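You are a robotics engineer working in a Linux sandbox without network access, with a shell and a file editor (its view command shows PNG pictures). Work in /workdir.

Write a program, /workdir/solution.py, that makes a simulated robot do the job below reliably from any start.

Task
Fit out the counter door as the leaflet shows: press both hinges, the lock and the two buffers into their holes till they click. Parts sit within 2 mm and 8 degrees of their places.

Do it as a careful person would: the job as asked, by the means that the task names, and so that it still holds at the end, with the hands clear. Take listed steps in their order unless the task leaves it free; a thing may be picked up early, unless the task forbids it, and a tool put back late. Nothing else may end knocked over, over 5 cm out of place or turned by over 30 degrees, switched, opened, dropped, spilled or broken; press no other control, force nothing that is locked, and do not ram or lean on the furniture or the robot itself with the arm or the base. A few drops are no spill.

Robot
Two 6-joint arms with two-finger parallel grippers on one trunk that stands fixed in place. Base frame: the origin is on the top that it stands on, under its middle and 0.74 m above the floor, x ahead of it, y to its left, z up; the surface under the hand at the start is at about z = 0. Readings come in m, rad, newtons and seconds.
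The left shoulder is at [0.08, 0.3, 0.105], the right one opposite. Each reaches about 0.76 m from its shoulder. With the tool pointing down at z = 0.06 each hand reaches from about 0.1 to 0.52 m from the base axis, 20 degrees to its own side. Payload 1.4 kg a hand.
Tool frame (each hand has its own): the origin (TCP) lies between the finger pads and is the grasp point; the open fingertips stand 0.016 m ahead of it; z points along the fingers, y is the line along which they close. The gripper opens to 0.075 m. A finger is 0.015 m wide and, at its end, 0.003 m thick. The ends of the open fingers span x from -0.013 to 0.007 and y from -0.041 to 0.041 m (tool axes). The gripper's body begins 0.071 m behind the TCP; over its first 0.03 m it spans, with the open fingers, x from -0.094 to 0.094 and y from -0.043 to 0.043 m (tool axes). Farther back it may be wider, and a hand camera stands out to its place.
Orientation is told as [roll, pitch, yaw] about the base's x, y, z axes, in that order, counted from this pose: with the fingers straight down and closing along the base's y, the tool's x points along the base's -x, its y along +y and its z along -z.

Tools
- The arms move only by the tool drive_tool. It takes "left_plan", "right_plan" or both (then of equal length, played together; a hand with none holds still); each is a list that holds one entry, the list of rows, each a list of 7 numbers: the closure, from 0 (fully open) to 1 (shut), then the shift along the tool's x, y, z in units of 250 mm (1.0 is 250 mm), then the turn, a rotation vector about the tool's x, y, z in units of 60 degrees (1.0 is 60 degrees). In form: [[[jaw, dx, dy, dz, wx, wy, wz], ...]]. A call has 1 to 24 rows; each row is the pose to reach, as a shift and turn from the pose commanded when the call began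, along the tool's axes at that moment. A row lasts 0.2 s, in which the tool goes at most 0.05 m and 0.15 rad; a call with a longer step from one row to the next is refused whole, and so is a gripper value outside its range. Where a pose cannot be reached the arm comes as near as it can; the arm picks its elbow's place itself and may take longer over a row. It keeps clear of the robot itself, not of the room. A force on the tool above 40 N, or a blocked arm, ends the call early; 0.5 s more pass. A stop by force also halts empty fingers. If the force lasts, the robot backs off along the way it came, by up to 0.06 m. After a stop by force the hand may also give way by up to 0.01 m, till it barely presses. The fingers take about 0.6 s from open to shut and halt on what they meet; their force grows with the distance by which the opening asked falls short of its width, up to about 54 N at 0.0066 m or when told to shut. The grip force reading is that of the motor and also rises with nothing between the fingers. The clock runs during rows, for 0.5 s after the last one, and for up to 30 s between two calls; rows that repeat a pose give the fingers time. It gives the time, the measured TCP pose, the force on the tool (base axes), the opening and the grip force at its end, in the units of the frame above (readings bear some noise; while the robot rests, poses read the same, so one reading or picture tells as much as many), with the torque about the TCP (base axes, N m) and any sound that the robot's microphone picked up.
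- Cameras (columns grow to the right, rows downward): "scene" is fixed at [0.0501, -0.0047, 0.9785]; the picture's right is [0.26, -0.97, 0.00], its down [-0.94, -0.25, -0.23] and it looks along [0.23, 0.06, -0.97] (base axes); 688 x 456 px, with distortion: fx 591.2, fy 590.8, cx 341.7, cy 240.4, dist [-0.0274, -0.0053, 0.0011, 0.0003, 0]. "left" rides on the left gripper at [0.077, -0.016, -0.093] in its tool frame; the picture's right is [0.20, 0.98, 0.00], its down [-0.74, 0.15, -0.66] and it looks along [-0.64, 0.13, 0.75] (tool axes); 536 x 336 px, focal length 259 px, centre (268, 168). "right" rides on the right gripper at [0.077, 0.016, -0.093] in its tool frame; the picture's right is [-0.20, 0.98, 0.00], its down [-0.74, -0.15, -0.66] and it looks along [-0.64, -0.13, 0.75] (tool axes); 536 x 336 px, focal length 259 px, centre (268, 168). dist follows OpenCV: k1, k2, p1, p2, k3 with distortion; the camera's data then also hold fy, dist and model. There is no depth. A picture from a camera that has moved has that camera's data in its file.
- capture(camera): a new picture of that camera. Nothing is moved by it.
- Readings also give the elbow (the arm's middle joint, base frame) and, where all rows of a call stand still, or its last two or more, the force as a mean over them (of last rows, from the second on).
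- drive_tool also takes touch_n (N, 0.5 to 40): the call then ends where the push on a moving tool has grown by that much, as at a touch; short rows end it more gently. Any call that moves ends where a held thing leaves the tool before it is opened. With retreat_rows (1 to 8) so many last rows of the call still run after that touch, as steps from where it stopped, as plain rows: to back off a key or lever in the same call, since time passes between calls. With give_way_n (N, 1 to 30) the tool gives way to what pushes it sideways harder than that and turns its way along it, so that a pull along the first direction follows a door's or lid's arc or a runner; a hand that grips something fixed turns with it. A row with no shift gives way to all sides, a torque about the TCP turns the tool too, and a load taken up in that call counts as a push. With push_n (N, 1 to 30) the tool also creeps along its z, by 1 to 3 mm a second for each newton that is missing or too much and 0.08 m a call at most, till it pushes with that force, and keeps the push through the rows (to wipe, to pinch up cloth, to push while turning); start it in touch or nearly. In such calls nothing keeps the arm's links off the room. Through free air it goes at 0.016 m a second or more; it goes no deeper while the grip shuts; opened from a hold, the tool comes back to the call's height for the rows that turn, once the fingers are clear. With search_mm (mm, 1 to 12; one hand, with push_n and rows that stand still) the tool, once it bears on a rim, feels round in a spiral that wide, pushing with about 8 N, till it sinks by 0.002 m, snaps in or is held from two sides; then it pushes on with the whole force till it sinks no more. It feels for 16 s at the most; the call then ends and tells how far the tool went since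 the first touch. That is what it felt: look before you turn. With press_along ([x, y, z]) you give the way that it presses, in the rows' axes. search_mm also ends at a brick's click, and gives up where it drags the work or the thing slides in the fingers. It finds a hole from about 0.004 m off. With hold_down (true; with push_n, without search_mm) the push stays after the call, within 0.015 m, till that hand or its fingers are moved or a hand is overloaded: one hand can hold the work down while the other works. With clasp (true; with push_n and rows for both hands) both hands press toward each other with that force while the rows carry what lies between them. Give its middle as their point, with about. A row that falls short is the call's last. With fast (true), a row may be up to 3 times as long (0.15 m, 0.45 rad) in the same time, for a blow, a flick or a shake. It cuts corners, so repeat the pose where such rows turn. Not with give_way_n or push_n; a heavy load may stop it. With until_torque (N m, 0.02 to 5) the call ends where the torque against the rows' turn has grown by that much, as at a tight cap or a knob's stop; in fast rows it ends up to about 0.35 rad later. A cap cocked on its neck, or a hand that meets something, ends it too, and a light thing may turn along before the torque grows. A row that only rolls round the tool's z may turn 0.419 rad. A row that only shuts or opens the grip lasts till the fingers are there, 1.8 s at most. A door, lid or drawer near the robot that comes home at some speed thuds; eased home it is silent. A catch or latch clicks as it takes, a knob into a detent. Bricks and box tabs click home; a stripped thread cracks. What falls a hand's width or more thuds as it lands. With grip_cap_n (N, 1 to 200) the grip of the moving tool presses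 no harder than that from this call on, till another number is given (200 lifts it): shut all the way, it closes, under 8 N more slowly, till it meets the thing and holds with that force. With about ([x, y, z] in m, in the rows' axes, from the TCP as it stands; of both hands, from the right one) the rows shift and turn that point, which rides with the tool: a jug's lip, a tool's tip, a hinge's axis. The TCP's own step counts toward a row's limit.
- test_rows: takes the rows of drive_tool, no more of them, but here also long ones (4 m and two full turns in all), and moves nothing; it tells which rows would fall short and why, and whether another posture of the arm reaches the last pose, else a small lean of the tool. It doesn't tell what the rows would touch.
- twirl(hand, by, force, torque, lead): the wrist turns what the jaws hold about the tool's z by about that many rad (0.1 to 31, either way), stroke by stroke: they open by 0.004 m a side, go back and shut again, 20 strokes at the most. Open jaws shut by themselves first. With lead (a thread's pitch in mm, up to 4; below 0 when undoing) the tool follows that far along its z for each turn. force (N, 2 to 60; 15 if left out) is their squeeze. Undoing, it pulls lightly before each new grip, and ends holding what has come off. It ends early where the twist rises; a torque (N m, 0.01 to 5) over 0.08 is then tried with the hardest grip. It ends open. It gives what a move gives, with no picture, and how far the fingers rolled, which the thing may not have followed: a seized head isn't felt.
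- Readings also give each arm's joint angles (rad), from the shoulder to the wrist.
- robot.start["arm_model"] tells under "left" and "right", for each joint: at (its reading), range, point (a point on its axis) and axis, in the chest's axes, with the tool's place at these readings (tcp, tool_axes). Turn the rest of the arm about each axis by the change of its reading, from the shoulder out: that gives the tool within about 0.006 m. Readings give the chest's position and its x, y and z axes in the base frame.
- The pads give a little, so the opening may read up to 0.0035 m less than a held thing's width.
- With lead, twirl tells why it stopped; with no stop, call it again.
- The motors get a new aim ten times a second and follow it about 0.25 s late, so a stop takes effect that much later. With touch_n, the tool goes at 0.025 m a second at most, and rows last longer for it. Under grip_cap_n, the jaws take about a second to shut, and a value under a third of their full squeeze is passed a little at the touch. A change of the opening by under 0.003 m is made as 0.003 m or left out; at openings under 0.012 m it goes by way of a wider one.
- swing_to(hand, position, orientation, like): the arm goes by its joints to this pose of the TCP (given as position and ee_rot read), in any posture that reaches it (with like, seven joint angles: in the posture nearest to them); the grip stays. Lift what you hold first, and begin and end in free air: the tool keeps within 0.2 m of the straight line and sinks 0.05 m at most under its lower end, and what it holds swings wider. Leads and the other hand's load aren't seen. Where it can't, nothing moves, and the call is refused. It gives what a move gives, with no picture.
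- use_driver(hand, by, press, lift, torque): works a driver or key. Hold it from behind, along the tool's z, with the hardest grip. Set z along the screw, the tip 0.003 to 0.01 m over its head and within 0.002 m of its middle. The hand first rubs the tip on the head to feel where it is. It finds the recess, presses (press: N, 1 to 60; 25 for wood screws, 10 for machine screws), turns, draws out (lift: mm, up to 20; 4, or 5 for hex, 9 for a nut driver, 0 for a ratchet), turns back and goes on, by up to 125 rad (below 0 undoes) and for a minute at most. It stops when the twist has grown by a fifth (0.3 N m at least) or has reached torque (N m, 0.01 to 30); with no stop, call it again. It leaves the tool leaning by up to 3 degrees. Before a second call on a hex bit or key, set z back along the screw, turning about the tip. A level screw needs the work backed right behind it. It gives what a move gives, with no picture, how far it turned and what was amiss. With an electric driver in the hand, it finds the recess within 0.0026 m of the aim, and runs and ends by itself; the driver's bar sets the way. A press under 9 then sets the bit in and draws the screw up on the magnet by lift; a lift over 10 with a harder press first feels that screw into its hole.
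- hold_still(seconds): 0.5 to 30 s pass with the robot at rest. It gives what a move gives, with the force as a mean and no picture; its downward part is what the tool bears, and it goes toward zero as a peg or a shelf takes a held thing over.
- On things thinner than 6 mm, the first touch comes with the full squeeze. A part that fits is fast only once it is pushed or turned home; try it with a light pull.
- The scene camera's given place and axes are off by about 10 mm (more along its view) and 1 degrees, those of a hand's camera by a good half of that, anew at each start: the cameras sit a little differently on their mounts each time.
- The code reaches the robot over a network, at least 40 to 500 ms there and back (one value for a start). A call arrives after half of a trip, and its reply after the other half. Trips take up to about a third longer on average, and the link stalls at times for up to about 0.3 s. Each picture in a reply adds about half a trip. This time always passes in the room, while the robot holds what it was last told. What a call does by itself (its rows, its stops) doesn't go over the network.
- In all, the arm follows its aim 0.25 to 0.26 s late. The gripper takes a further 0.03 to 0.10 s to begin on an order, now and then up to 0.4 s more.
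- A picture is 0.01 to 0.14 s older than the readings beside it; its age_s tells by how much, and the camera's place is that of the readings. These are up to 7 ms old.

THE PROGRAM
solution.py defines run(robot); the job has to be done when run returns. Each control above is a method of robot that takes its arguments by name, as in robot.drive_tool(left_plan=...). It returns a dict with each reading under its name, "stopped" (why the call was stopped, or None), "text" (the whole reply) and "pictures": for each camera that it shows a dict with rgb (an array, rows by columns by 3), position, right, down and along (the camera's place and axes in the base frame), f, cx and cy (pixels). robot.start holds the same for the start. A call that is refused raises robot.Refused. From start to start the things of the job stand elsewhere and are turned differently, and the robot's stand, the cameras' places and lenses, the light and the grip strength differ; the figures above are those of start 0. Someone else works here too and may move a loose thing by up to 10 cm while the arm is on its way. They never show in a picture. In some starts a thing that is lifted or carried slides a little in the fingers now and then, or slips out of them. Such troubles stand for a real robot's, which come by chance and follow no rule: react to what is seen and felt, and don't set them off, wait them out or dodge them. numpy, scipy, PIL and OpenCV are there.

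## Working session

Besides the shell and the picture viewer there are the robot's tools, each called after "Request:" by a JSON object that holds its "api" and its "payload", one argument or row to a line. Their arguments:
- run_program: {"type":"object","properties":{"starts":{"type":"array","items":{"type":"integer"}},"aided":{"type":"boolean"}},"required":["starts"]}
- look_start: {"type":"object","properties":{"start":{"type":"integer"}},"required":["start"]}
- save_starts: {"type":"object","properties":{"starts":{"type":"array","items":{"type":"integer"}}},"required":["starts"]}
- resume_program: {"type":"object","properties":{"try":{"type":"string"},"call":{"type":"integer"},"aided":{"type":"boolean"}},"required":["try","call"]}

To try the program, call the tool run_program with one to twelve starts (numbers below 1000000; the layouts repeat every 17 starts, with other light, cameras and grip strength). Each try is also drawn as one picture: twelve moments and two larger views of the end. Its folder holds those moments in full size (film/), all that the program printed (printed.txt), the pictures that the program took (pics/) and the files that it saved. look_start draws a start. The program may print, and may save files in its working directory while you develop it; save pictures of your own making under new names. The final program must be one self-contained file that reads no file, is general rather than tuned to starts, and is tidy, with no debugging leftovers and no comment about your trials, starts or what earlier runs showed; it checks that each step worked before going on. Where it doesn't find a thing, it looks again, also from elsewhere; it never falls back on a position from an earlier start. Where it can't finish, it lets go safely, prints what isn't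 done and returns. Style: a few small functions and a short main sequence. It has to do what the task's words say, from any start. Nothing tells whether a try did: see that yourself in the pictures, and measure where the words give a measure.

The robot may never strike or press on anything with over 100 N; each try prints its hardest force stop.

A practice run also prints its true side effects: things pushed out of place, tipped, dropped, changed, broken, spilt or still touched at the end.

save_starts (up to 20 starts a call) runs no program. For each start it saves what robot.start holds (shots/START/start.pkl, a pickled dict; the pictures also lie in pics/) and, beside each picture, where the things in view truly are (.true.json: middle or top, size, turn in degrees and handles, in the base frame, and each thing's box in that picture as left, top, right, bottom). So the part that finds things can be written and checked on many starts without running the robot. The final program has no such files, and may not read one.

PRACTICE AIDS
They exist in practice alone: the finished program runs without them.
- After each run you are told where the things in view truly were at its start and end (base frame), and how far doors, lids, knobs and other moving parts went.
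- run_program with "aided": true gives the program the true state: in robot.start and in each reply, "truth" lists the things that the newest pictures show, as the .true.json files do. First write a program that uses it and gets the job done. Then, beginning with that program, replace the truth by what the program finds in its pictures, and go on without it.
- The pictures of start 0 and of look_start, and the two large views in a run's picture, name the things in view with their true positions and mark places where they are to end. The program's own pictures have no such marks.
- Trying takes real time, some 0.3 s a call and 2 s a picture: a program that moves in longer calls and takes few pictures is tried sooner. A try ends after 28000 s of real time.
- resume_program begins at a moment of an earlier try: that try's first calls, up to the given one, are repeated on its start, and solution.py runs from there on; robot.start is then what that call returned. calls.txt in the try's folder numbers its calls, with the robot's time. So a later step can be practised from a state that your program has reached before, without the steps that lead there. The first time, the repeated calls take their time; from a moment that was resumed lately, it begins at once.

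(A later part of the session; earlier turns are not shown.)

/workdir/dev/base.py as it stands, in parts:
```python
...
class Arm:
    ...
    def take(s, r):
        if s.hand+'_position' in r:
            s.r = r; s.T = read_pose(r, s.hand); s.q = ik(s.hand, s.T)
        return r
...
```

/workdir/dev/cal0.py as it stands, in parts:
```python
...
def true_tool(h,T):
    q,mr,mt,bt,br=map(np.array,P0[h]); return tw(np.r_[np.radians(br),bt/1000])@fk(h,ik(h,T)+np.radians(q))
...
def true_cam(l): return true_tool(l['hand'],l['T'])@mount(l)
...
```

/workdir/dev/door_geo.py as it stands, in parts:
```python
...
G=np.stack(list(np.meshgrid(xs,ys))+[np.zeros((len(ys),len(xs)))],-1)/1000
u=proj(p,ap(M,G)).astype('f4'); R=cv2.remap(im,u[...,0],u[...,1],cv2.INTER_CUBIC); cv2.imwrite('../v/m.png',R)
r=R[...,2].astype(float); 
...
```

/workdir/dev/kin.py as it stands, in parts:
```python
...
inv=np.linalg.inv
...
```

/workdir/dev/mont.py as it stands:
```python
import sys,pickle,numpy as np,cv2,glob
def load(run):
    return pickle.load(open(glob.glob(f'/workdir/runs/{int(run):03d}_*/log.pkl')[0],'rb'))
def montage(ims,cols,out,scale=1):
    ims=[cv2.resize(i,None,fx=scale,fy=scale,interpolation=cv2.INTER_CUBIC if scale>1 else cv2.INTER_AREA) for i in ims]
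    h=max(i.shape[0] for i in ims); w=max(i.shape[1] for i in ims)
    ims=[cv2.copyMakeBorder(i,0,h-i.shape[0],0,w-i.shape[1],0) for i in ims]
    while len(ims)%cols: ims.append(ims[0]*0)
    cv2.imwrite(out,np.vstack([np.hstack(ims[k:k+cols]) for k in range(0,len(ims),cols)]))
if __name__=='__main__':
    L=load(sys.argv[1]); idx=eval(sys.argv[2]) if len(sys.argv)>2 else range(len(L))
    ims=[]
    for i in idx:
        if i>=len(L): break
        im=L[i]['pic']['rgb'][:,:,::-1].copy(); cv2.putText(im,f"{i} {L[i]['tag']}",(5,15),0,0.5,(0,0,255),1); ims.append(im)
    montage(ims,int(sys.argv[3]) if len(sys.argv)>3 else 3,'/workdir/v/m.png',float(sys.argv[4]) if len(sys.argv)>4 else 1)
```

View /workdir/v/m.png

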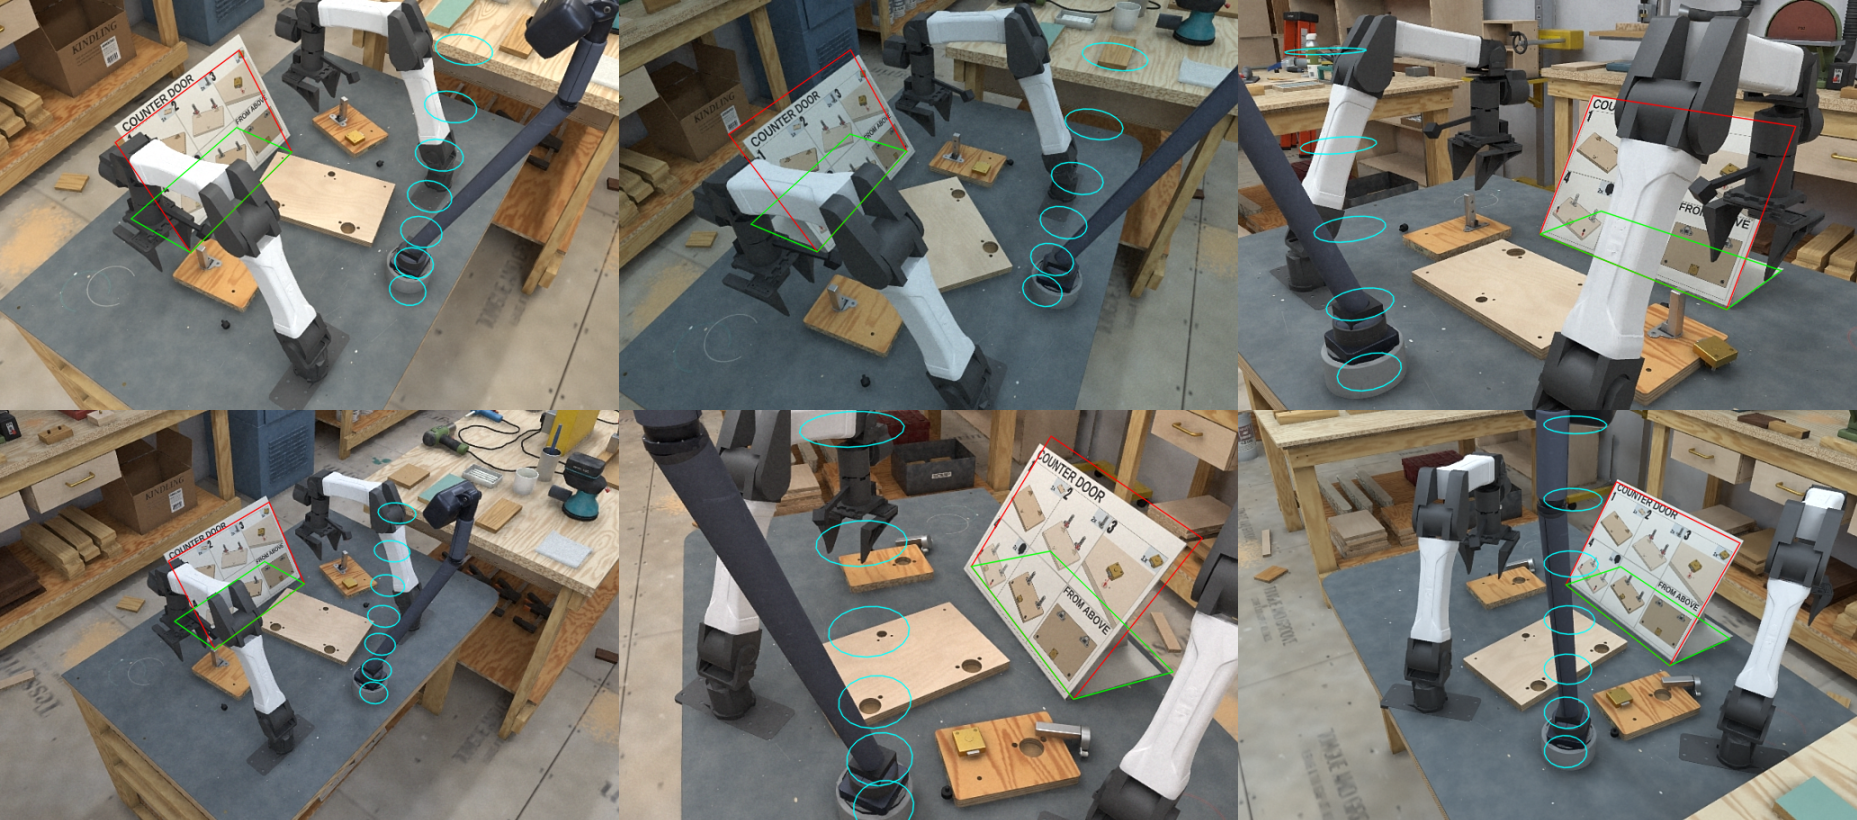

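```bash
mkdir -p /workdir/src && cd /workdir/src && cat > 10_geometry.py <<'E'
"""Fit out the counter door: press in both hinges, then the lock, then the two buffers.

The arms calibrate themselves on the door and the parts boards, find each part by fitting its
shape to the pictures, and plan a grip that suits both the part's rest and its hole.
"""
from collections import namedtuple
from itertools import permutations, product

import cv2
import numpy as np
from numpy.linalg import inv, norm
from scipy.optimize import least_squares
from scipy.spatial import ConvexHull
from scipy.spatial.transform import Rotation

MM, DEG = 0.001, np.pi / 180
X, Y, Z = np.eye(3)


# ---------------------------------------------------------------- poses and solids

def pose(turn=None, at=(0.0, 0.0, 0.0)):
    """A 4x4 pose, or a stack of them, from rotation matrices and places."""
    turn, at = np.eye(3) if turn is None else turn, np.asarray(at, float)
    out = np.zeros(np.broadcast_shapes(turn.shape[:-2], at.shape[:-1]) + (4, 4))
    out[..., :3, :3], out[..., :3, 3], out[..., 3, 3] = turn, at, 1
    return out


def about(axis, angle):
    """Rotation matrices about a unit axis."""
    k, a = np.cross(np.eye(3), axis), np.asarray(angle, float)[..., None, None]
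    return np.eye(3) + np.sin(a) * k + (1 - np.cos(a)) * (k @ k)


def twist(x):
    """The pose given by a rotation vector followed by a shift."""
    return pose(Rotation.from_rotvec(x[:3]).as_matrix(), x[3:])


def untwist(T):
    return np.r_[Rotation.from_matrix(T[:3, :3]).as_rotvec(), T[:3, 3]]


def carry(T, points):
    """Points, given in the frame T (or a stack of frames), in the frame outside it."""
    return points @ np.swapaxes(T[..., :3, :3], -1, -2) + T[..., None, :3, 3]


def unit(v):
    return v / np.maximum(norm(v, axis=-1, keepdims=True), 1e-12)


def lattice(*axes):
    return np.stack(np.meshgrid(*axes, indexing="ij"), -1).reshape(-1, len(axes)).astype(float)


def span(reach, step):
    return np.arange(-round(reach / step), round(reach / step) + 1) * step


def hull(points):
    """A convex solid as rows (normal, offset), which are negative inside it."""
    return np.unique(ConvexHull(points).equations.round(7), axis=0)


def box(low, high):
    return np.c_[np.r_[np.eye(3), -np.eye(3)], np.r_[-np.array(high, float), low]]


def placed(T, solids, grow=0.0):
    back = inv(T)
    return [solid @ back - [0, 0, 0, grow] for solid in solids]


def beam(start, end, radius):
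    along = unit(end - start)
    side = unit(np.cross(along, Z + 0.01 * X))
    frame = pose(np.c_[side, np.cross(along, side), along], start)
    return placed(frame, [box([0, 0, 0], [0, 0, norm(end - start)])], radius)[0]


def stacked(solids):
    return np.concatenate(solids).astype("f4"), np.cumsum([0] + [len(s) for s in solids[:-1]])


def distance(solids, points):
    """How far, at least, each point lies outside all the solids."""
    planes, firsts = stacked(solids)
    flat, out = points.reshape(-1, 3).astype("f4"), []
    for chunk in np.array_split(flat, len(flat) // 8000 + 1):
        heights = planes[:, :3] @ chunk.T + planes[:, 3:]
        out.append(np.min([h.max(0) for h in np.split(heights, firsts[1:])], 0))
    return np.concatenate(out).reshape(points.shape[:-1])


def crosses(solids, starts, ends):
    """Which of the segments pass through a solid."""
    if not solids or not len(starts):
        return np.zeros(len(starts), bool)
    planes, firsts = stacked(solids)
    a = starts.astype("f4") @ planes[:, :3].T + planes[:, 3]
    slope = (ends - starts).astype("f4") @ planes[:, :3].T + np.float32(1e-12)
    t = -a / slope
    enter = np.maximum.reduceat(np.where(slope < 0, t, 0), firsts, axis=1)
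    leave = np.minimum.reduceat(np.where(slope < 0, 1, t), firsts, axis=1)
    return (np.maximum(enter, 0) < np.minimum(leave, 1)).any(1)


E
cat > 20_shapes.py <<'E'
# ---------------------------------------------------------------- shapes (drawn in mm)

def circle(r, x=0.0, y=0.0, n=24):
    angles = (np.arange(n) + 0.5) * 2 * np.pi / n
    return np.c_[x + r * np.cos(angles), y + r * np.sin(angles)]


def oblong(x0, x1, y0, y1, r=0.0):
    """A rectangle's outline, its corners rounded by r."""
    corners = np.array([[x1 - r, y1 - r], [x0 + r, y1 - r], [x0 + r, y0 + r], [x1 - r, y0 + r]])
    return np.repeat(corners, 6, 0) + circle(r) if r else corners


def level(outline, z):
    return np.c_[outline, np.full(len(outline), z)] * MM


def prism(outline, z0, z1, top=None):
    return level(outline, z0), level(outline if top is None else top, z1)


def stations(loop, pitch):
    """Evenly spaced points round a loop, with the direction and the number of the side of each."""
    sides = np.roll(loop, -1, 0) - loop
    ends = np.cumsum(norm(sides, axis=1))
    count = max(8, round(ends[-1] / pitch))
    run = (np.arange(count) + 0.5) * ends[-1] / count
    side = np.searchsorted(ends, run)
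    way = unit(sides[side])
    return loop[side] + sides[side] - (ends[side] - run)[:, None] * way, way, side


class Shape:
    """Convex pieces and flat marks on them, with samples of the edges that a camera sees.

    A tone says whether the thing or the mark is lighter (1) or darker (-1) than what is round it.
    """

    def __init__(self, pieces, marks=(), tone=0, pitch=2.5, edges=True):
        self.solids = [hull(np.vstack(piece)) for piece in pieces]
        self.cores = placed(np.eye(4), self.solids, -0.25 * MM)
        self.corners = np.vstack([np.vstack(piece) for piece in pieces])
        self.centre = (self.corners.min(0) + self.corners.max(0)) / 2
        self.tone, self.rows = tone, []
        for low, high in pieces if edges else ():
            self.add_piece(low, high, pitch * MM)
        for loop, mark_tone in marks:
            at, way, _ = stations(loop, min(pitch * MM, np.ptp(loop, axis=0).max() / 6))
            up = unit(np.cross(loop, np.roll(loop, -1, 0)).sum(0))
            self.add(at + 0.05 * MM * up, way, up, up, np.cross(way, up), mark_tone, False)
        rows = np.vstack(self.rows)
        rows = rows[distance(self.solids, rows[:, :3] + 0.2 * MM * unit(rows[:, 6:9] + rows[:, 9:12])) > 0]
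        self.at, self.way, self.face_a, self.face_b, self.out = np.split(rows[:, :15], 5, 1)
        self.tones, self.outline_only = rows[:, 15], rows[:, 16] > 0

    def add(self, at, way, face_a, face_b, out, tone, outline_only):
        columns = [np.broadcast_to(v, at.shape) for v in (at, way, face_a, face_b, out)]
        self.rows.append(np.hstack(columns + [np.tile([tone, outline_only], (len(at), 1))]))

    def add_piece(self, low, high, pitch):
        faces = unit(np.cross(np.roll(low, -1, 0) - low, high - low))
        for loop, lid in ((low, -Z), (high, Z)):
            at, way, side = stations(loop, pitch)
            self.add(at, way, lid, faces[side], lid + faces[side], self.tone, self.tone != 0)
        for a, b, face, before in zip(low, high, faces, np.roll(faces, 1, 0)):
            count = int(norm(b - a) / pitch + 0.3)
            at = a + (b - a) * (np.arange(count)[:, None] + 0.5) / max(count, 1)
            self.add(at, unit(b - a), face, before, face + before, self.tone, self.tone != 0 or len(low) > 8)

    def visible(self, eye):
        """The numbers of the edge samples that show from a point in the shape's own frame."""
        sight = eye - self.at
        a, b = (sight * self.face_a).sum(1) > 0, (sight * self.face_b).sum(1) > 0
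        shown = np.flatnonzero(np.where(self.outline_only, a ^ b, a | b))
        at = self.at[shown]
        if self.tone:
            beyond = at + 0.5 * MM * unit(self.out[shown])
            return shown[~crosses(self.solids, 2 * beyond - eye, eye)]
        return shown[~crosses(self.cores, at, eye)]


def slab(outline, thickness, holes=()):
    marks = [(level(outline, 0), 1)] + [(level(circle(r, x, y), 0), -1) for x, y, r in holes]
    (x0, y0), (x1, y1) = outline.min(0), outline.max(0)
    return Shape([prism(oblong(x0, x1, y0, y1), -thickness, 0)], marks, pitch=5, edges=False)


def finger_pieces(side, profile):
    """A finger from rows (z, rear x, front x, inner y, outer y), as it stands when shut."""
    loops = [level(oblong(x0, x1, *sorted((side * y0, side * y1))), z) for z, x0, x1, y0, y1 in profile]
    return list(zip(loops, loops[1:]))


SLAB_TOP = 18 * MM
CUPS, LOCK_HOLE, BUFFER_HOLES = [(-95, 78), (95, 78)], (0, -74), [(-138, -82), (138, -82)]
DOOR = slab(oblong(-160, 160, -100, 100), 18,
            [(x, y, 17.6) for x, y in CUPS] + [(x + s, y - 9.5, 4.1) for x, y in CUPS for s in (-22.5, 22.5)]
            + [(*LOCK_HOLE, 9.6), (-13.5, -60.5, 2.7), (13.5, -60.5, 2.7)] + [(x, y, 3.1) for x, y in BUFFER_HOLES])
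BOARD = slab(oblong(-62.5, 62.5, -90, 90, 6), 18)
LEAFLET = slab(oblong(-210, 210, 0, 306), 3)
LEAFLET_LEAN = pose(about(X, 60 * DEG))

# A part's origin is the point that comes to lie in the middle of its hole's mouth; z is up.
HINGE = Shape(
    [prism(oblong(-31, 31, -18.5, -0.5, 9), 0, 1.5), prism(circle(18.5), 0, 1.5), prism(circle(17.3), -12, 0),
     prism(circle(3.9, -22.5, -9.5, 12), -10, 0), prism(circle(3.9, 22.5, -9.5, 12), -10, 0),
     prism(oblong(-8, 8, 2, 16.5), 1.5, 68)],
    [(level(oblong(-10.5, 10.5, -12.5, 12.5), 1.5), -1)]
    + [(level(circle(1.5, x, -9.5), 1.5), -1) for x in (-22.5, 22.5)]
    + [(level(circle(1.5, 0, z), -2) @ about(X, -90 * DEG), -1) for z in (32, 50)])
LOCK = Shape(
    [prism(oblong(-19.7, 19.7, -19.7, 19.7), 0, 13), prism(oblong(-8.5, 8.5, -24, -19.7), 4, 10),
     prism(circle(9), -16, 0), prism(circle(2.4, -13.5, 13.5, 12), -14, 0), prism(circle(2.4, 13.5, 13.5, 12), -14, 0)],
    [(level(circle(2.7, x, 13.5), 13), 0) for x in (-13.5, 13.5)], pitch=2)
BUFFER = Shape([prism(circle(8), 0, 9), prism(circle(8), 9, 11, circle(6)), prism(circle(2.8, n=12), -9, 0)],
               tone=-1, pitch=1.3)

FINGER = [(-71, -94, 7, 3, 27), (-55, -94, 7, 2, 25), (-45, -65, 7, 1.5, 20), (-30, -44, 7, 1, 13.5),
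          (-15, -29, 7, 0, 7), (0, -15, 7, 0, 4.3), (15.5, -4, 7, 0, 2)]
FINGERS = {side: Shape(finger_pieces(side, FINGER), tone=-1, pitch=1.5) for side in (-1, 1)}


E
cat > 30_vision.py <<'E'
# ---------------------------------------------------------------- fitting shapes to pictures

Edges = namedtuple("Edges", "at pixel normal tone")
Matches = namedtuple("Matches", "at pixel normal weight")
BINS = 16


class View:
    """A picture, the pose of its camera, and the solids that stood in the way of it."""

    def __init__(self, picture, camera, blockers):
        self.rgb, self.camera, self.blockers, self.maps = picture["rgb"], camera, blockers, {}
        self.focal = np.array([picture["f"], picture.get("fy", picture["f"])])
        self.middle = np.array([picture["cx"], picture["cy"]]) - 0.5
        if "dist" in picture:
            lens = np.c_[np.r_[np.diag(self.focal), [[0, 0]]], np.r_[self.middle, 1]]
            self.rgb = cv2.undistort(self.rgb, lens, np.array(picture["dist"], float))
        self.size = np.array(self.rgb.shape[1::-1])

    @property
    def eye(self):
        return self.camera[:3, 3]

    def project(self, points, camera=None):
        camera = self.camera if camera is None else camera
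        local = (points - camera[:3, 3]) @ camera[:3, :3]
        return local[..., :2] / np.maximum(local[..., 2:], 1e-3) * self.focal + self.middle

    def inside(self, pixels, border=0):
        return ((pixels >= border) & (pixels <= self.size - 1 - border)).all(-1)

    def sees(self, points, blockers=(), border=4):
        return self.inside(self.project(points), border) & ~crosses(self.blockers + list(blockers), points, self.eye)

    def edges(self, shape, T, blockers=()):
        """The shape's visible edge samples, as they would lie in the picture."""
        shown = shape.visible(carry(inv(T), self.eye)[0])
        shown = shown[self.sees(carry(T, shape.at[shown]), blockers)]
        at = shape.at[shown]
        pixel, ahead, outside = (self.project(carry(T, at + 1e-4 * v))
                                 for v in (0, shape.way[shown], shape.out[shown]))
        normal = unit(ahead - pixel)[:, ::-1] * [1, -1]
        normal *= np.where(((outside - pixel) * normal).sum(1) < 0, -1, 1)[:, None]
        return Edges(at, pixel, normal, shape.tones[shown])

    def edge_maps(self, spread):
        """Per direction, how much each pixel is like an edge: first those that get darker, then any."""
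        if spread not in self.maps:
            image = cv2.GaussianBlur(self.rgb.astype("f4"), (0, 0), 0.8)
            scale = 8 * (cv2.GaussianBlur(image.mean(2), (0, 0), 1.5)[..., None] + 25)
            gx, gy = cv2.Sobel(image, -1, 1, 0) / scale, cv2.Sobel(image, -1, 0, 1) / scale
            xx, xy, yy, dx, dy = ((g).mean(2) for g in (gx * gx, gx * gy, gy * gy, gx, gy))
            darker, lighter, either = [], [], []
            for c, s in zip(*(f(np.arange(BINS // 2, dtype="f4") * 2 * np.pi / BINS) for f in (np.cos, np.sin))):
                power = np.maximum(c * c * xx + 2 * c * s * xy + s * s * yy, 0)
                like = (255 * power / (power + 0.04 ** 2) * (power / (xx + yy + 1e-9)) ** 3).astype("u1")
                falls = c * dx + s * dy < 0
                darker.append(like * falls), lighter.append(like * ~falls), either.append(like)
            disc = cv2.getStructuringElement(cv2.MORPH_ELLIPSE, (2 * spread + 1,) * 2)
            self.maps[spread] = np.array([cv2.dilate(m, disc) for m in darker + lighter + either])
        return self.maps[spread]

    def likeness(self, edges, shifts, spread):
        """The summed edge likeness of the samples, for each of some shifts in pixels."""
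        turn = np.arctan2(edges.normal[:, 1], edges.normal[:, 0]) + np.pi * (edges.tone < 0)
        way = np.rint(turn * BINS / (2 * np.pi)).astype(int) % BINS
        layer = np.where(edges.tone == 0, BINS + way % (BINS // 2), way)
        (width, height), maps = self.size, self.edge_maps(spread)
        index = layer * width * height + np.rint(edges.pixel).astype(int) @ [1, width]
        moved = index + (np.rint(shifts).astype(int) @ [1, width])[:, None]
        return maps.take(moved, mode="clip").sum(1) / 255

    def match(self, edges, reach):
        """For each edge sample, the likeliest edge of the picture along its normal."""
        steps = span(reach + 1, 0.5)
        grid = (edges.pixel[:, None] + edges.normal[:, None] * steps[:, None]).astype("f4")
        along = edges.normal[:, None, ::-1].astype("f4") * np.float32([0.7, -0.7])
        image = self.rgb.astype("f4")
        line = sum(cv2.remap(image, grid + k * along, None, cv2.INTER_CUBIC, borderMode=cv2.BORDER_REPLICATE)
                   for k in (-1, 0, 1)) / 3
        change, tone = line[:, 2:] - line[:, :-2], edges.tone[:, None]
        slope = np.where(tone == 0, norm(change, axis=2) / 3 ** 0.5, -tone * change.mean(2))
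        before, here, after = slope[:, :-2], slope[:, 1:-1], slope[:, 2:]
        contrast = np.maximum(here, 0) / (line[:, 2:-2].mean(2) + 25)
        strength = contrast ** 2 / (contrast ** 2 + 0.08 ** 2) * (here >= before) * (here > after)
        pick = np.arange(len(grid)), (strength * np.exp(-(steps[2:-2] / reach) ** 2)).argmax(1)
        peak = np.clip(0.25 * (after - before) / np.maximum(2 * here - before - after, 1e-6), -0.25, 0.25)
        offset = steps[2:-2][pick[1]] + peak[pick]
        return Matches(edges.at, edges.pixel + edges.normal * offset[:, None], edges.normal, strength[pick])

    def misses(self, matches, T, camera=None):
        return ((self.project(carry(T, matches.at), camera) - matches.pixel) * matches.normal).sum(1)


def agreement(views, shape, T, blockers=()):
    """How well, from 0 to 1, the pictures show the shape at this pose, and on how many samples."""
    total = count = 0
    for view in views:
        edges = view.edges(shape, T, blockers)
        total, count = total + view.likeness(edges, np.zeros((1, 2)), 1)[0], count + len(edges.at)
    return total / (count + 12), count


def sweep(views, shape, poses, shifts, blockers=(), spread=1, keep=4):
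    """Try each pose at each shift and give the few that match the pictures best."""
    found = []
    for T in poses:
        total, count, centre = np.zeros(len(shifts)), 12, carry(T, shape.centre)
        for view in views:
            edges = view.edges(shape, T, blockers)
            total += view.likeness(edges, view.project(centre + shifts) - view.project(centre), spread)
            count += len(edges.at)
        found.append((total.max() / count, pose(at=shifts[total.argmax()]) @ T))
    return [T for _, T in sorted(found, key=lambda f: -f[0])[:keep]]


def refine(views, shape, T, doubt, blockers=(), frame=None, reaches=(3, 2, 1.5, 1.5), expected=None):
    """Pull a pose onto the pictures' edges; doubt is its spread (turn, shift) in a frame's axes."""
    frame = pose(at=carry(T, shape.centre)[0]) if frame is None else frame
    expected = T if expected is None else expected
    for reach in reaches:
        seen = [(view, view.edges(shape, T, blockers)) for view in views]
        seen = [(view, view.match(edges, reach)) for view, edges in seen if len(edges.at)]
        for _ in range(3):
            rows, misses = [np.diag(1 / doubt)], [untwist(inv(frame) @ T @ inv(expected) @ frame) / doubt]
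            for view, matches in seen:
                miss, points = view.misses(matches, T), carry(T, matches.at)
                slope = np.stack([view.misses(matches, pose(at=1e-5 * axis) @ T) - miss
                                  for axis in frame[:3, :3].T], 1) / 1e-5
                weight = np.sqrt(matches.weight / (1 + (3 * miss / reach) ** 2) ** 2) / reach
                rows.append(np.c_[np.cross(carry(inv(frame), points), slope), slope] * weight[:, None])
                misses.append(miss * weight)
            step = np.linalg.lstsq(np.vstack(rows), -np.concatenate(misses), rcond=None)[0]
            T = frame @ twist(step) @ inv(frame) @ T
    return T


def spread_of(turn, shift):
    return np.r_[np.broadcast_to(turn, 3) * DEG, np.broadcast_to(shift, 3) * MM]


E
cd ../dev; cat > lib.py <<'E'
import glob,pickle,json,time,sys
for _f in sorted(glob.glob('/workdir/src/[0-9]*.py')):
    exec(compile(open(_f).read(),_f,'exec'))
from mont import load,montage
np.set_printoptions(precision=2,suppress=True,linewidth=200)
def draw(view,items,scale=3,centre=None,half=70,gamma=0.7):
    im=(255*(view.rgb[:,:,::-1]/255.)**gamma).astype('u1')
    o=np.zeros(2)
    if centre is not None:
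        c=view.project(np.array(centre,float).reshape(1,3))[0].round().astype(int); o=c-half
        im=cv2.warpAffine(im,np.array([[1,0,-o[0]],[0,1,-o[1]]],float),(2*half,2*half))
    im=cv2.resize(im,None,fx=scale,fy=scale,interpolation=cv2.INTER_CUBIC)
    for k,(shape,T,bl) in enumerate(items):
        for p in view.edges(shape,T,bl).pixel:
            cv2.circle(im,tuple((((p-o+.5)*scale-.5)*16).astype(int)),12,[(0,255,0),(0,0,255),(255,0,0),(255,0,255),(255,255,0)][k%5],-1,16,4)
    return im
def text(im,s): cv2.putText(im,s,(3,14),0,.5,(0,0,0),3); cv2.putText(im,s,(3,14),0,.5,(0,255,255),1); return im
E
cat > t1.py <<'E'
import cal0
from lib import *
def mk(l):
    T=cal0.true_tool(l['hand'],l['T']); bl=[s for side in(-1,1) for s in placed(T@pose(at=[0,side*l['width']/2,0]),FINGERS[side].solids,1*MM)]
    v=View(l['pic'],cal0.true_cam(l),bl); v.tool=T; v.width=l['width']; return v
if __name__=='__main__':
    print([len(s.at) for s in (DOOR,BOARD,HINGE,LOCK,BUFFER,FINGERS[1])])
    L6=load(6); L7=load(7); ims=[]
    H=pose(about(Z,np.pi),[0.36,-0.255,0.018]); B=pose(about(Z,-np.pi/2),[0.32,-0.255,0.018])
    for l in [L6[i] for i in (0,1,2,4,5,6)]+[L7[0],L7[1]]:
        v=mk(l); t=time.time(); bl=placed(B,BOARD.solids)
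        T=sweep([v],HINGE,[H],lattice(span(.012,.001),span(.012,.001),[0]),bl)[0]; t1=time.time()
        T=refine([v],HINGE,T,spread_of(3,5),bl); a=agreement([v],HINGE,T,bl); print(a,untwist(inv(H)@T)*[57,57,57,1e3,1e3,1e3],t1-t,time.time()-t1)
        ims.append(draw(v,[(HINGE,T,bl)],3,carry(T,HINGE.centre),75))
    montage(ims,4,'../v/m.png')
E
python3 t1.py
```

```text
[423, 120, 708, 656, 459, 1404]
(np.float64(0.6147088264735323), 321) [ 0.64  0.3  -0.3   2.35  1.02  1.42] 0.060408830642700195 0.021947145462036133
(np.float64(0.7661897191308956), 247) [-0.5   0.39 -0.6   3.85  1.91  0.96] 0.050855398178100586 0.01942896842956543
(np.float64(0.7444872029808808), 309) [1.08 0.11 0.03 2.87 1.28 1.5 ] 0.05113363265991211 0.021515607833862305
(np.float64(0.6698004201680672), 212) [-0.94  0.24 -0.81  4.34  0.58 -0.83] 0.0506291389465332 0.019634485244750977
(np.float64(0.6636089798238136), 333) [0.65 0.46 0.21 1.65 0.67 1.01] 0.05070781707763672 0.022310495376586914
(np.float64(0.7112143102855177), 216) [ 0.11  0.06 -0.85  5.43  0.09 -0.85] 0.05141115188598633 0.019498109817504883
(np.float64(0.6499120160884867), 300) [ 0.93  0.04 -0.05  2.49  0.15  0.05] 0.05899977684020996 0.022303104400634766
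(np.float64(0.6175954592363261), 216) [0.87 0.63 1.16 2.86 1.2  0.14] 0.05257868766784668 0.01994490623474121
```

View /workdir/v/m.png

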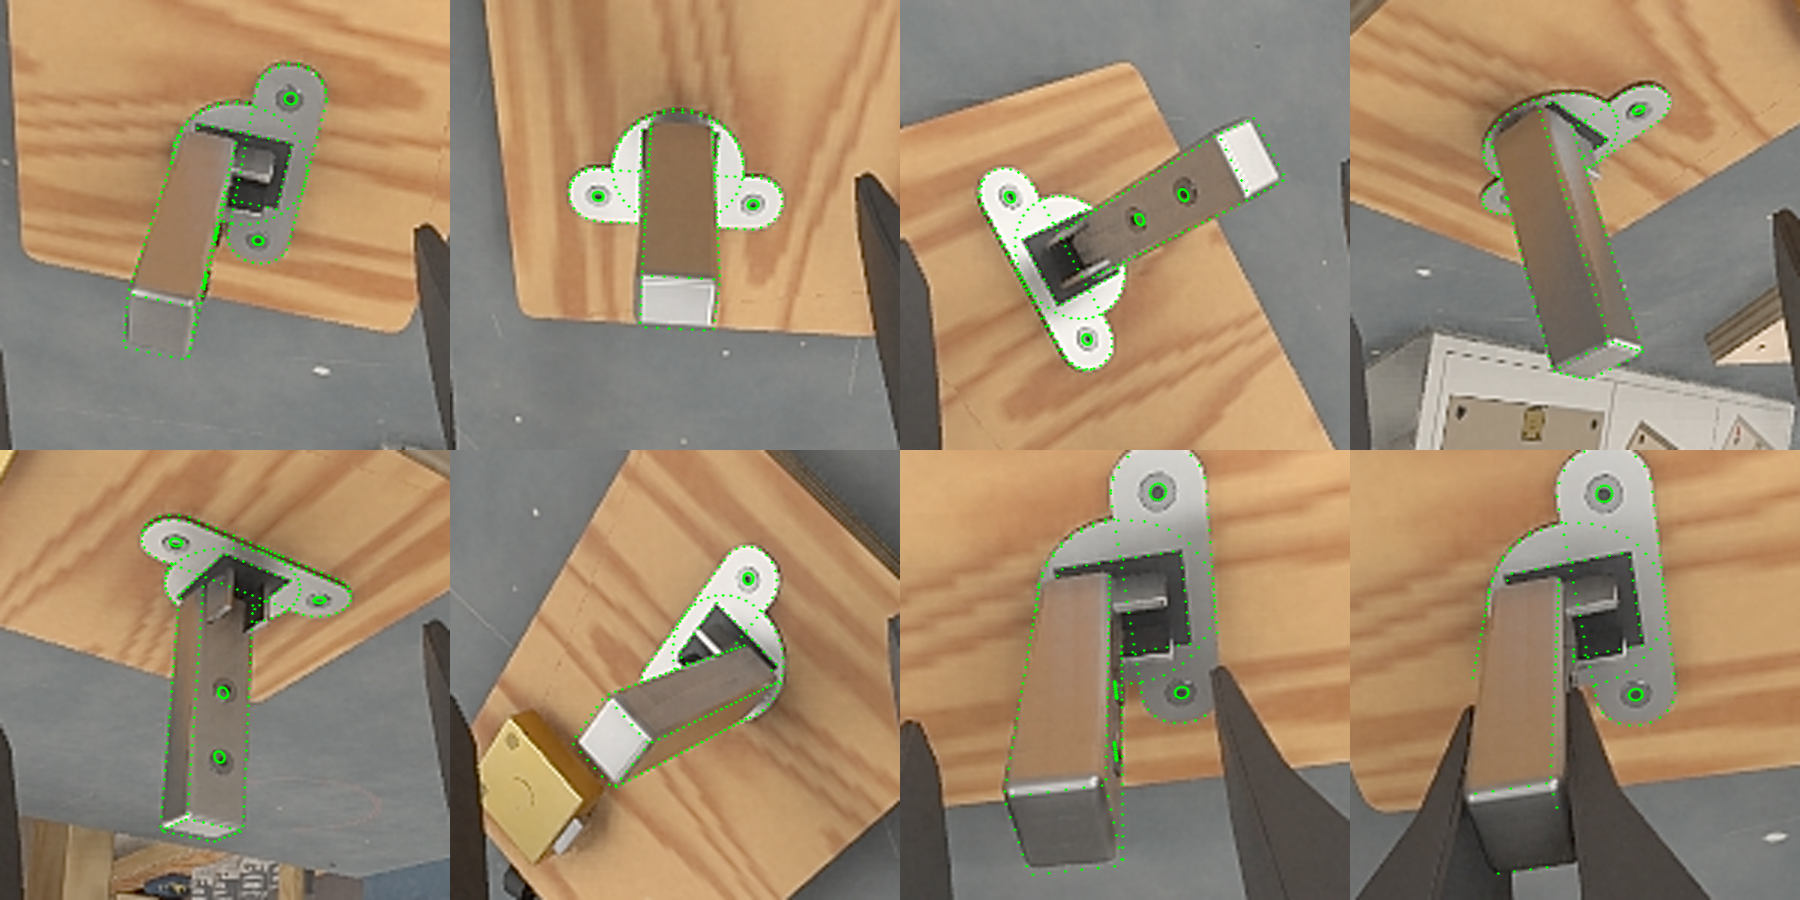

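```bash
cd /workdir; ls -la . src dev runs; wc -l src/*.py dev/*.py
```

```text
.:
total 48
drwxr-xr-x  9 agent agent 4096 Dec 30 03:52 .
drwxr-xr-x 22 root  root  4096 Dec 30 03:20 ..
drwxr-xr-x  2 agent agent 4096 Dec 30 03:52 dev
drwxr-xr-x  2 agent agent 4096 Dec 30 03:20 pics
drwxr-xr-x  9 agent agent 4096 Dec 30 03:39 runs
drwxr-xr-x 36 agent agent 4096 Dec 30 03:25 shots
-rw-r--r--  1 agent agent 8028 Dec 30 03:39 solution.py
drwxr-xr-x  2 agent agent 4096 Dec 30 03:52 src
drwxr-xr-x  3 agent agent 4096 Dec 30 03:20 start0
drwxr-xr-x  2 agent agent 4096 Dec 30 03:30 v

dev:
total 748
drwxr-xr-x 2 agent agent   4096 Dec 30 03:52 .
drwxr-xr-x 9 agent agent   4096 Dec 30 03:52 ..
-rw-r--r-- 1 agent agent   3009 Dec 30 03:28 base.py
-rw-r--r-- 1 agent agent 699870 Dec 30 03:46 cal.pkl
-rw-r--r-- 1 agent agent   2952 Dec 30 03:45 cal.py
-rw-r--r-- 1 agent agent   1567 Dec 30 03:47 cal0.py
-rw-r--r-- 1 agent agent   1232 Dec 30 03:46 cal2.py
-rw-r--r-- 1 agent agent   1302 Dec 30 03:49 col.py
-rw-r--r-- 1 agent agent   2183 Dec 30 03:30 door_geo.py
-rw-r--r-- 1 agent agent   1394 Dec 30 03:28 e1.py
-rw-r--r-- 1 agent agent   3200 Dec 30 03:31 e2.py
-rw-r--r-- 1 agent agent   2430 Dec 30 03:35 e3.py
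-rw-r--r-- 1 agent agent   2735 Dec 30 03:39 e4.py
-rw-r--r-- 1 agent agent   2284 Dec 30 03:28 kin.py
-rw-r--r-- 1 agent agent   1004 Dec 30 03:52 lib.py
-rw-r--r-- 1 agent agent    999 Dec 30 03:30 mont.py
-rw-r--r-- 1 agent agent    958 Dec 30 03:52 t1.py

runs:
total 36
drwxr-xr-x 9 agent agent 4096 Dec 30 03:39 .
drwxr-xr-x 9 agent agent 4096 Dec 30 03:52 ..
drwxr-xr-x 3 agent agent 4096 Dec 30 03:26 003_start12
drwxr-xr-x 4 agent agent 4096 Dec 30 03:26 004_start0
drwxr-xr-x 4 agent agent 4096 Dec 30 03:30 005_start0
drwxr-xr-x 4 agent agent 4096 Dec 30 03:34 006_start0
drwxr-xr-x 4 agent agent 4096 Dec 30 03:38 007_start0
drwxr-xr-x 4 agent agent 4096 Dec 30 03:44 008_start0
drwxr-xr-x 4 agent agent 4096 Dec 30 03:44 008_start17

src:
total 28
drwxr-xr-x 2 agent agent 4096 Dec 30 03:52 .
drwxr-xr-x 9 agent agent 4096 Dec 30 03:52 ..
-rw-r--r-- 1 agent agent 3779 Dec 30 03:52 10_geometry.py
-rw-r--r-- 1 agent agent 6243 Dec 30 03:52 20_shapes.py
-rw-r--r-- 1 agent agent 7920 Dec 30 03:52 30_vision.py
  109 src/10_geometry.py
  122 src/20_shapes.py
  141 src/30_vision.py
   61 dev/base.py
   45 dev/cal.py
   22 dev/cal0.py
   25 dev/cal2.py
   19 dev/col.py
   43 dev/door_geo.py
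   23 dev/e1.py
   56 dev/e2.py
   42 dev/e3.py
   51 dev/e4.py
   53 dev/kin.py
   17 dev/lib.py
   16 dev/mont.py
   15 dev/t1.py
  860 total
```

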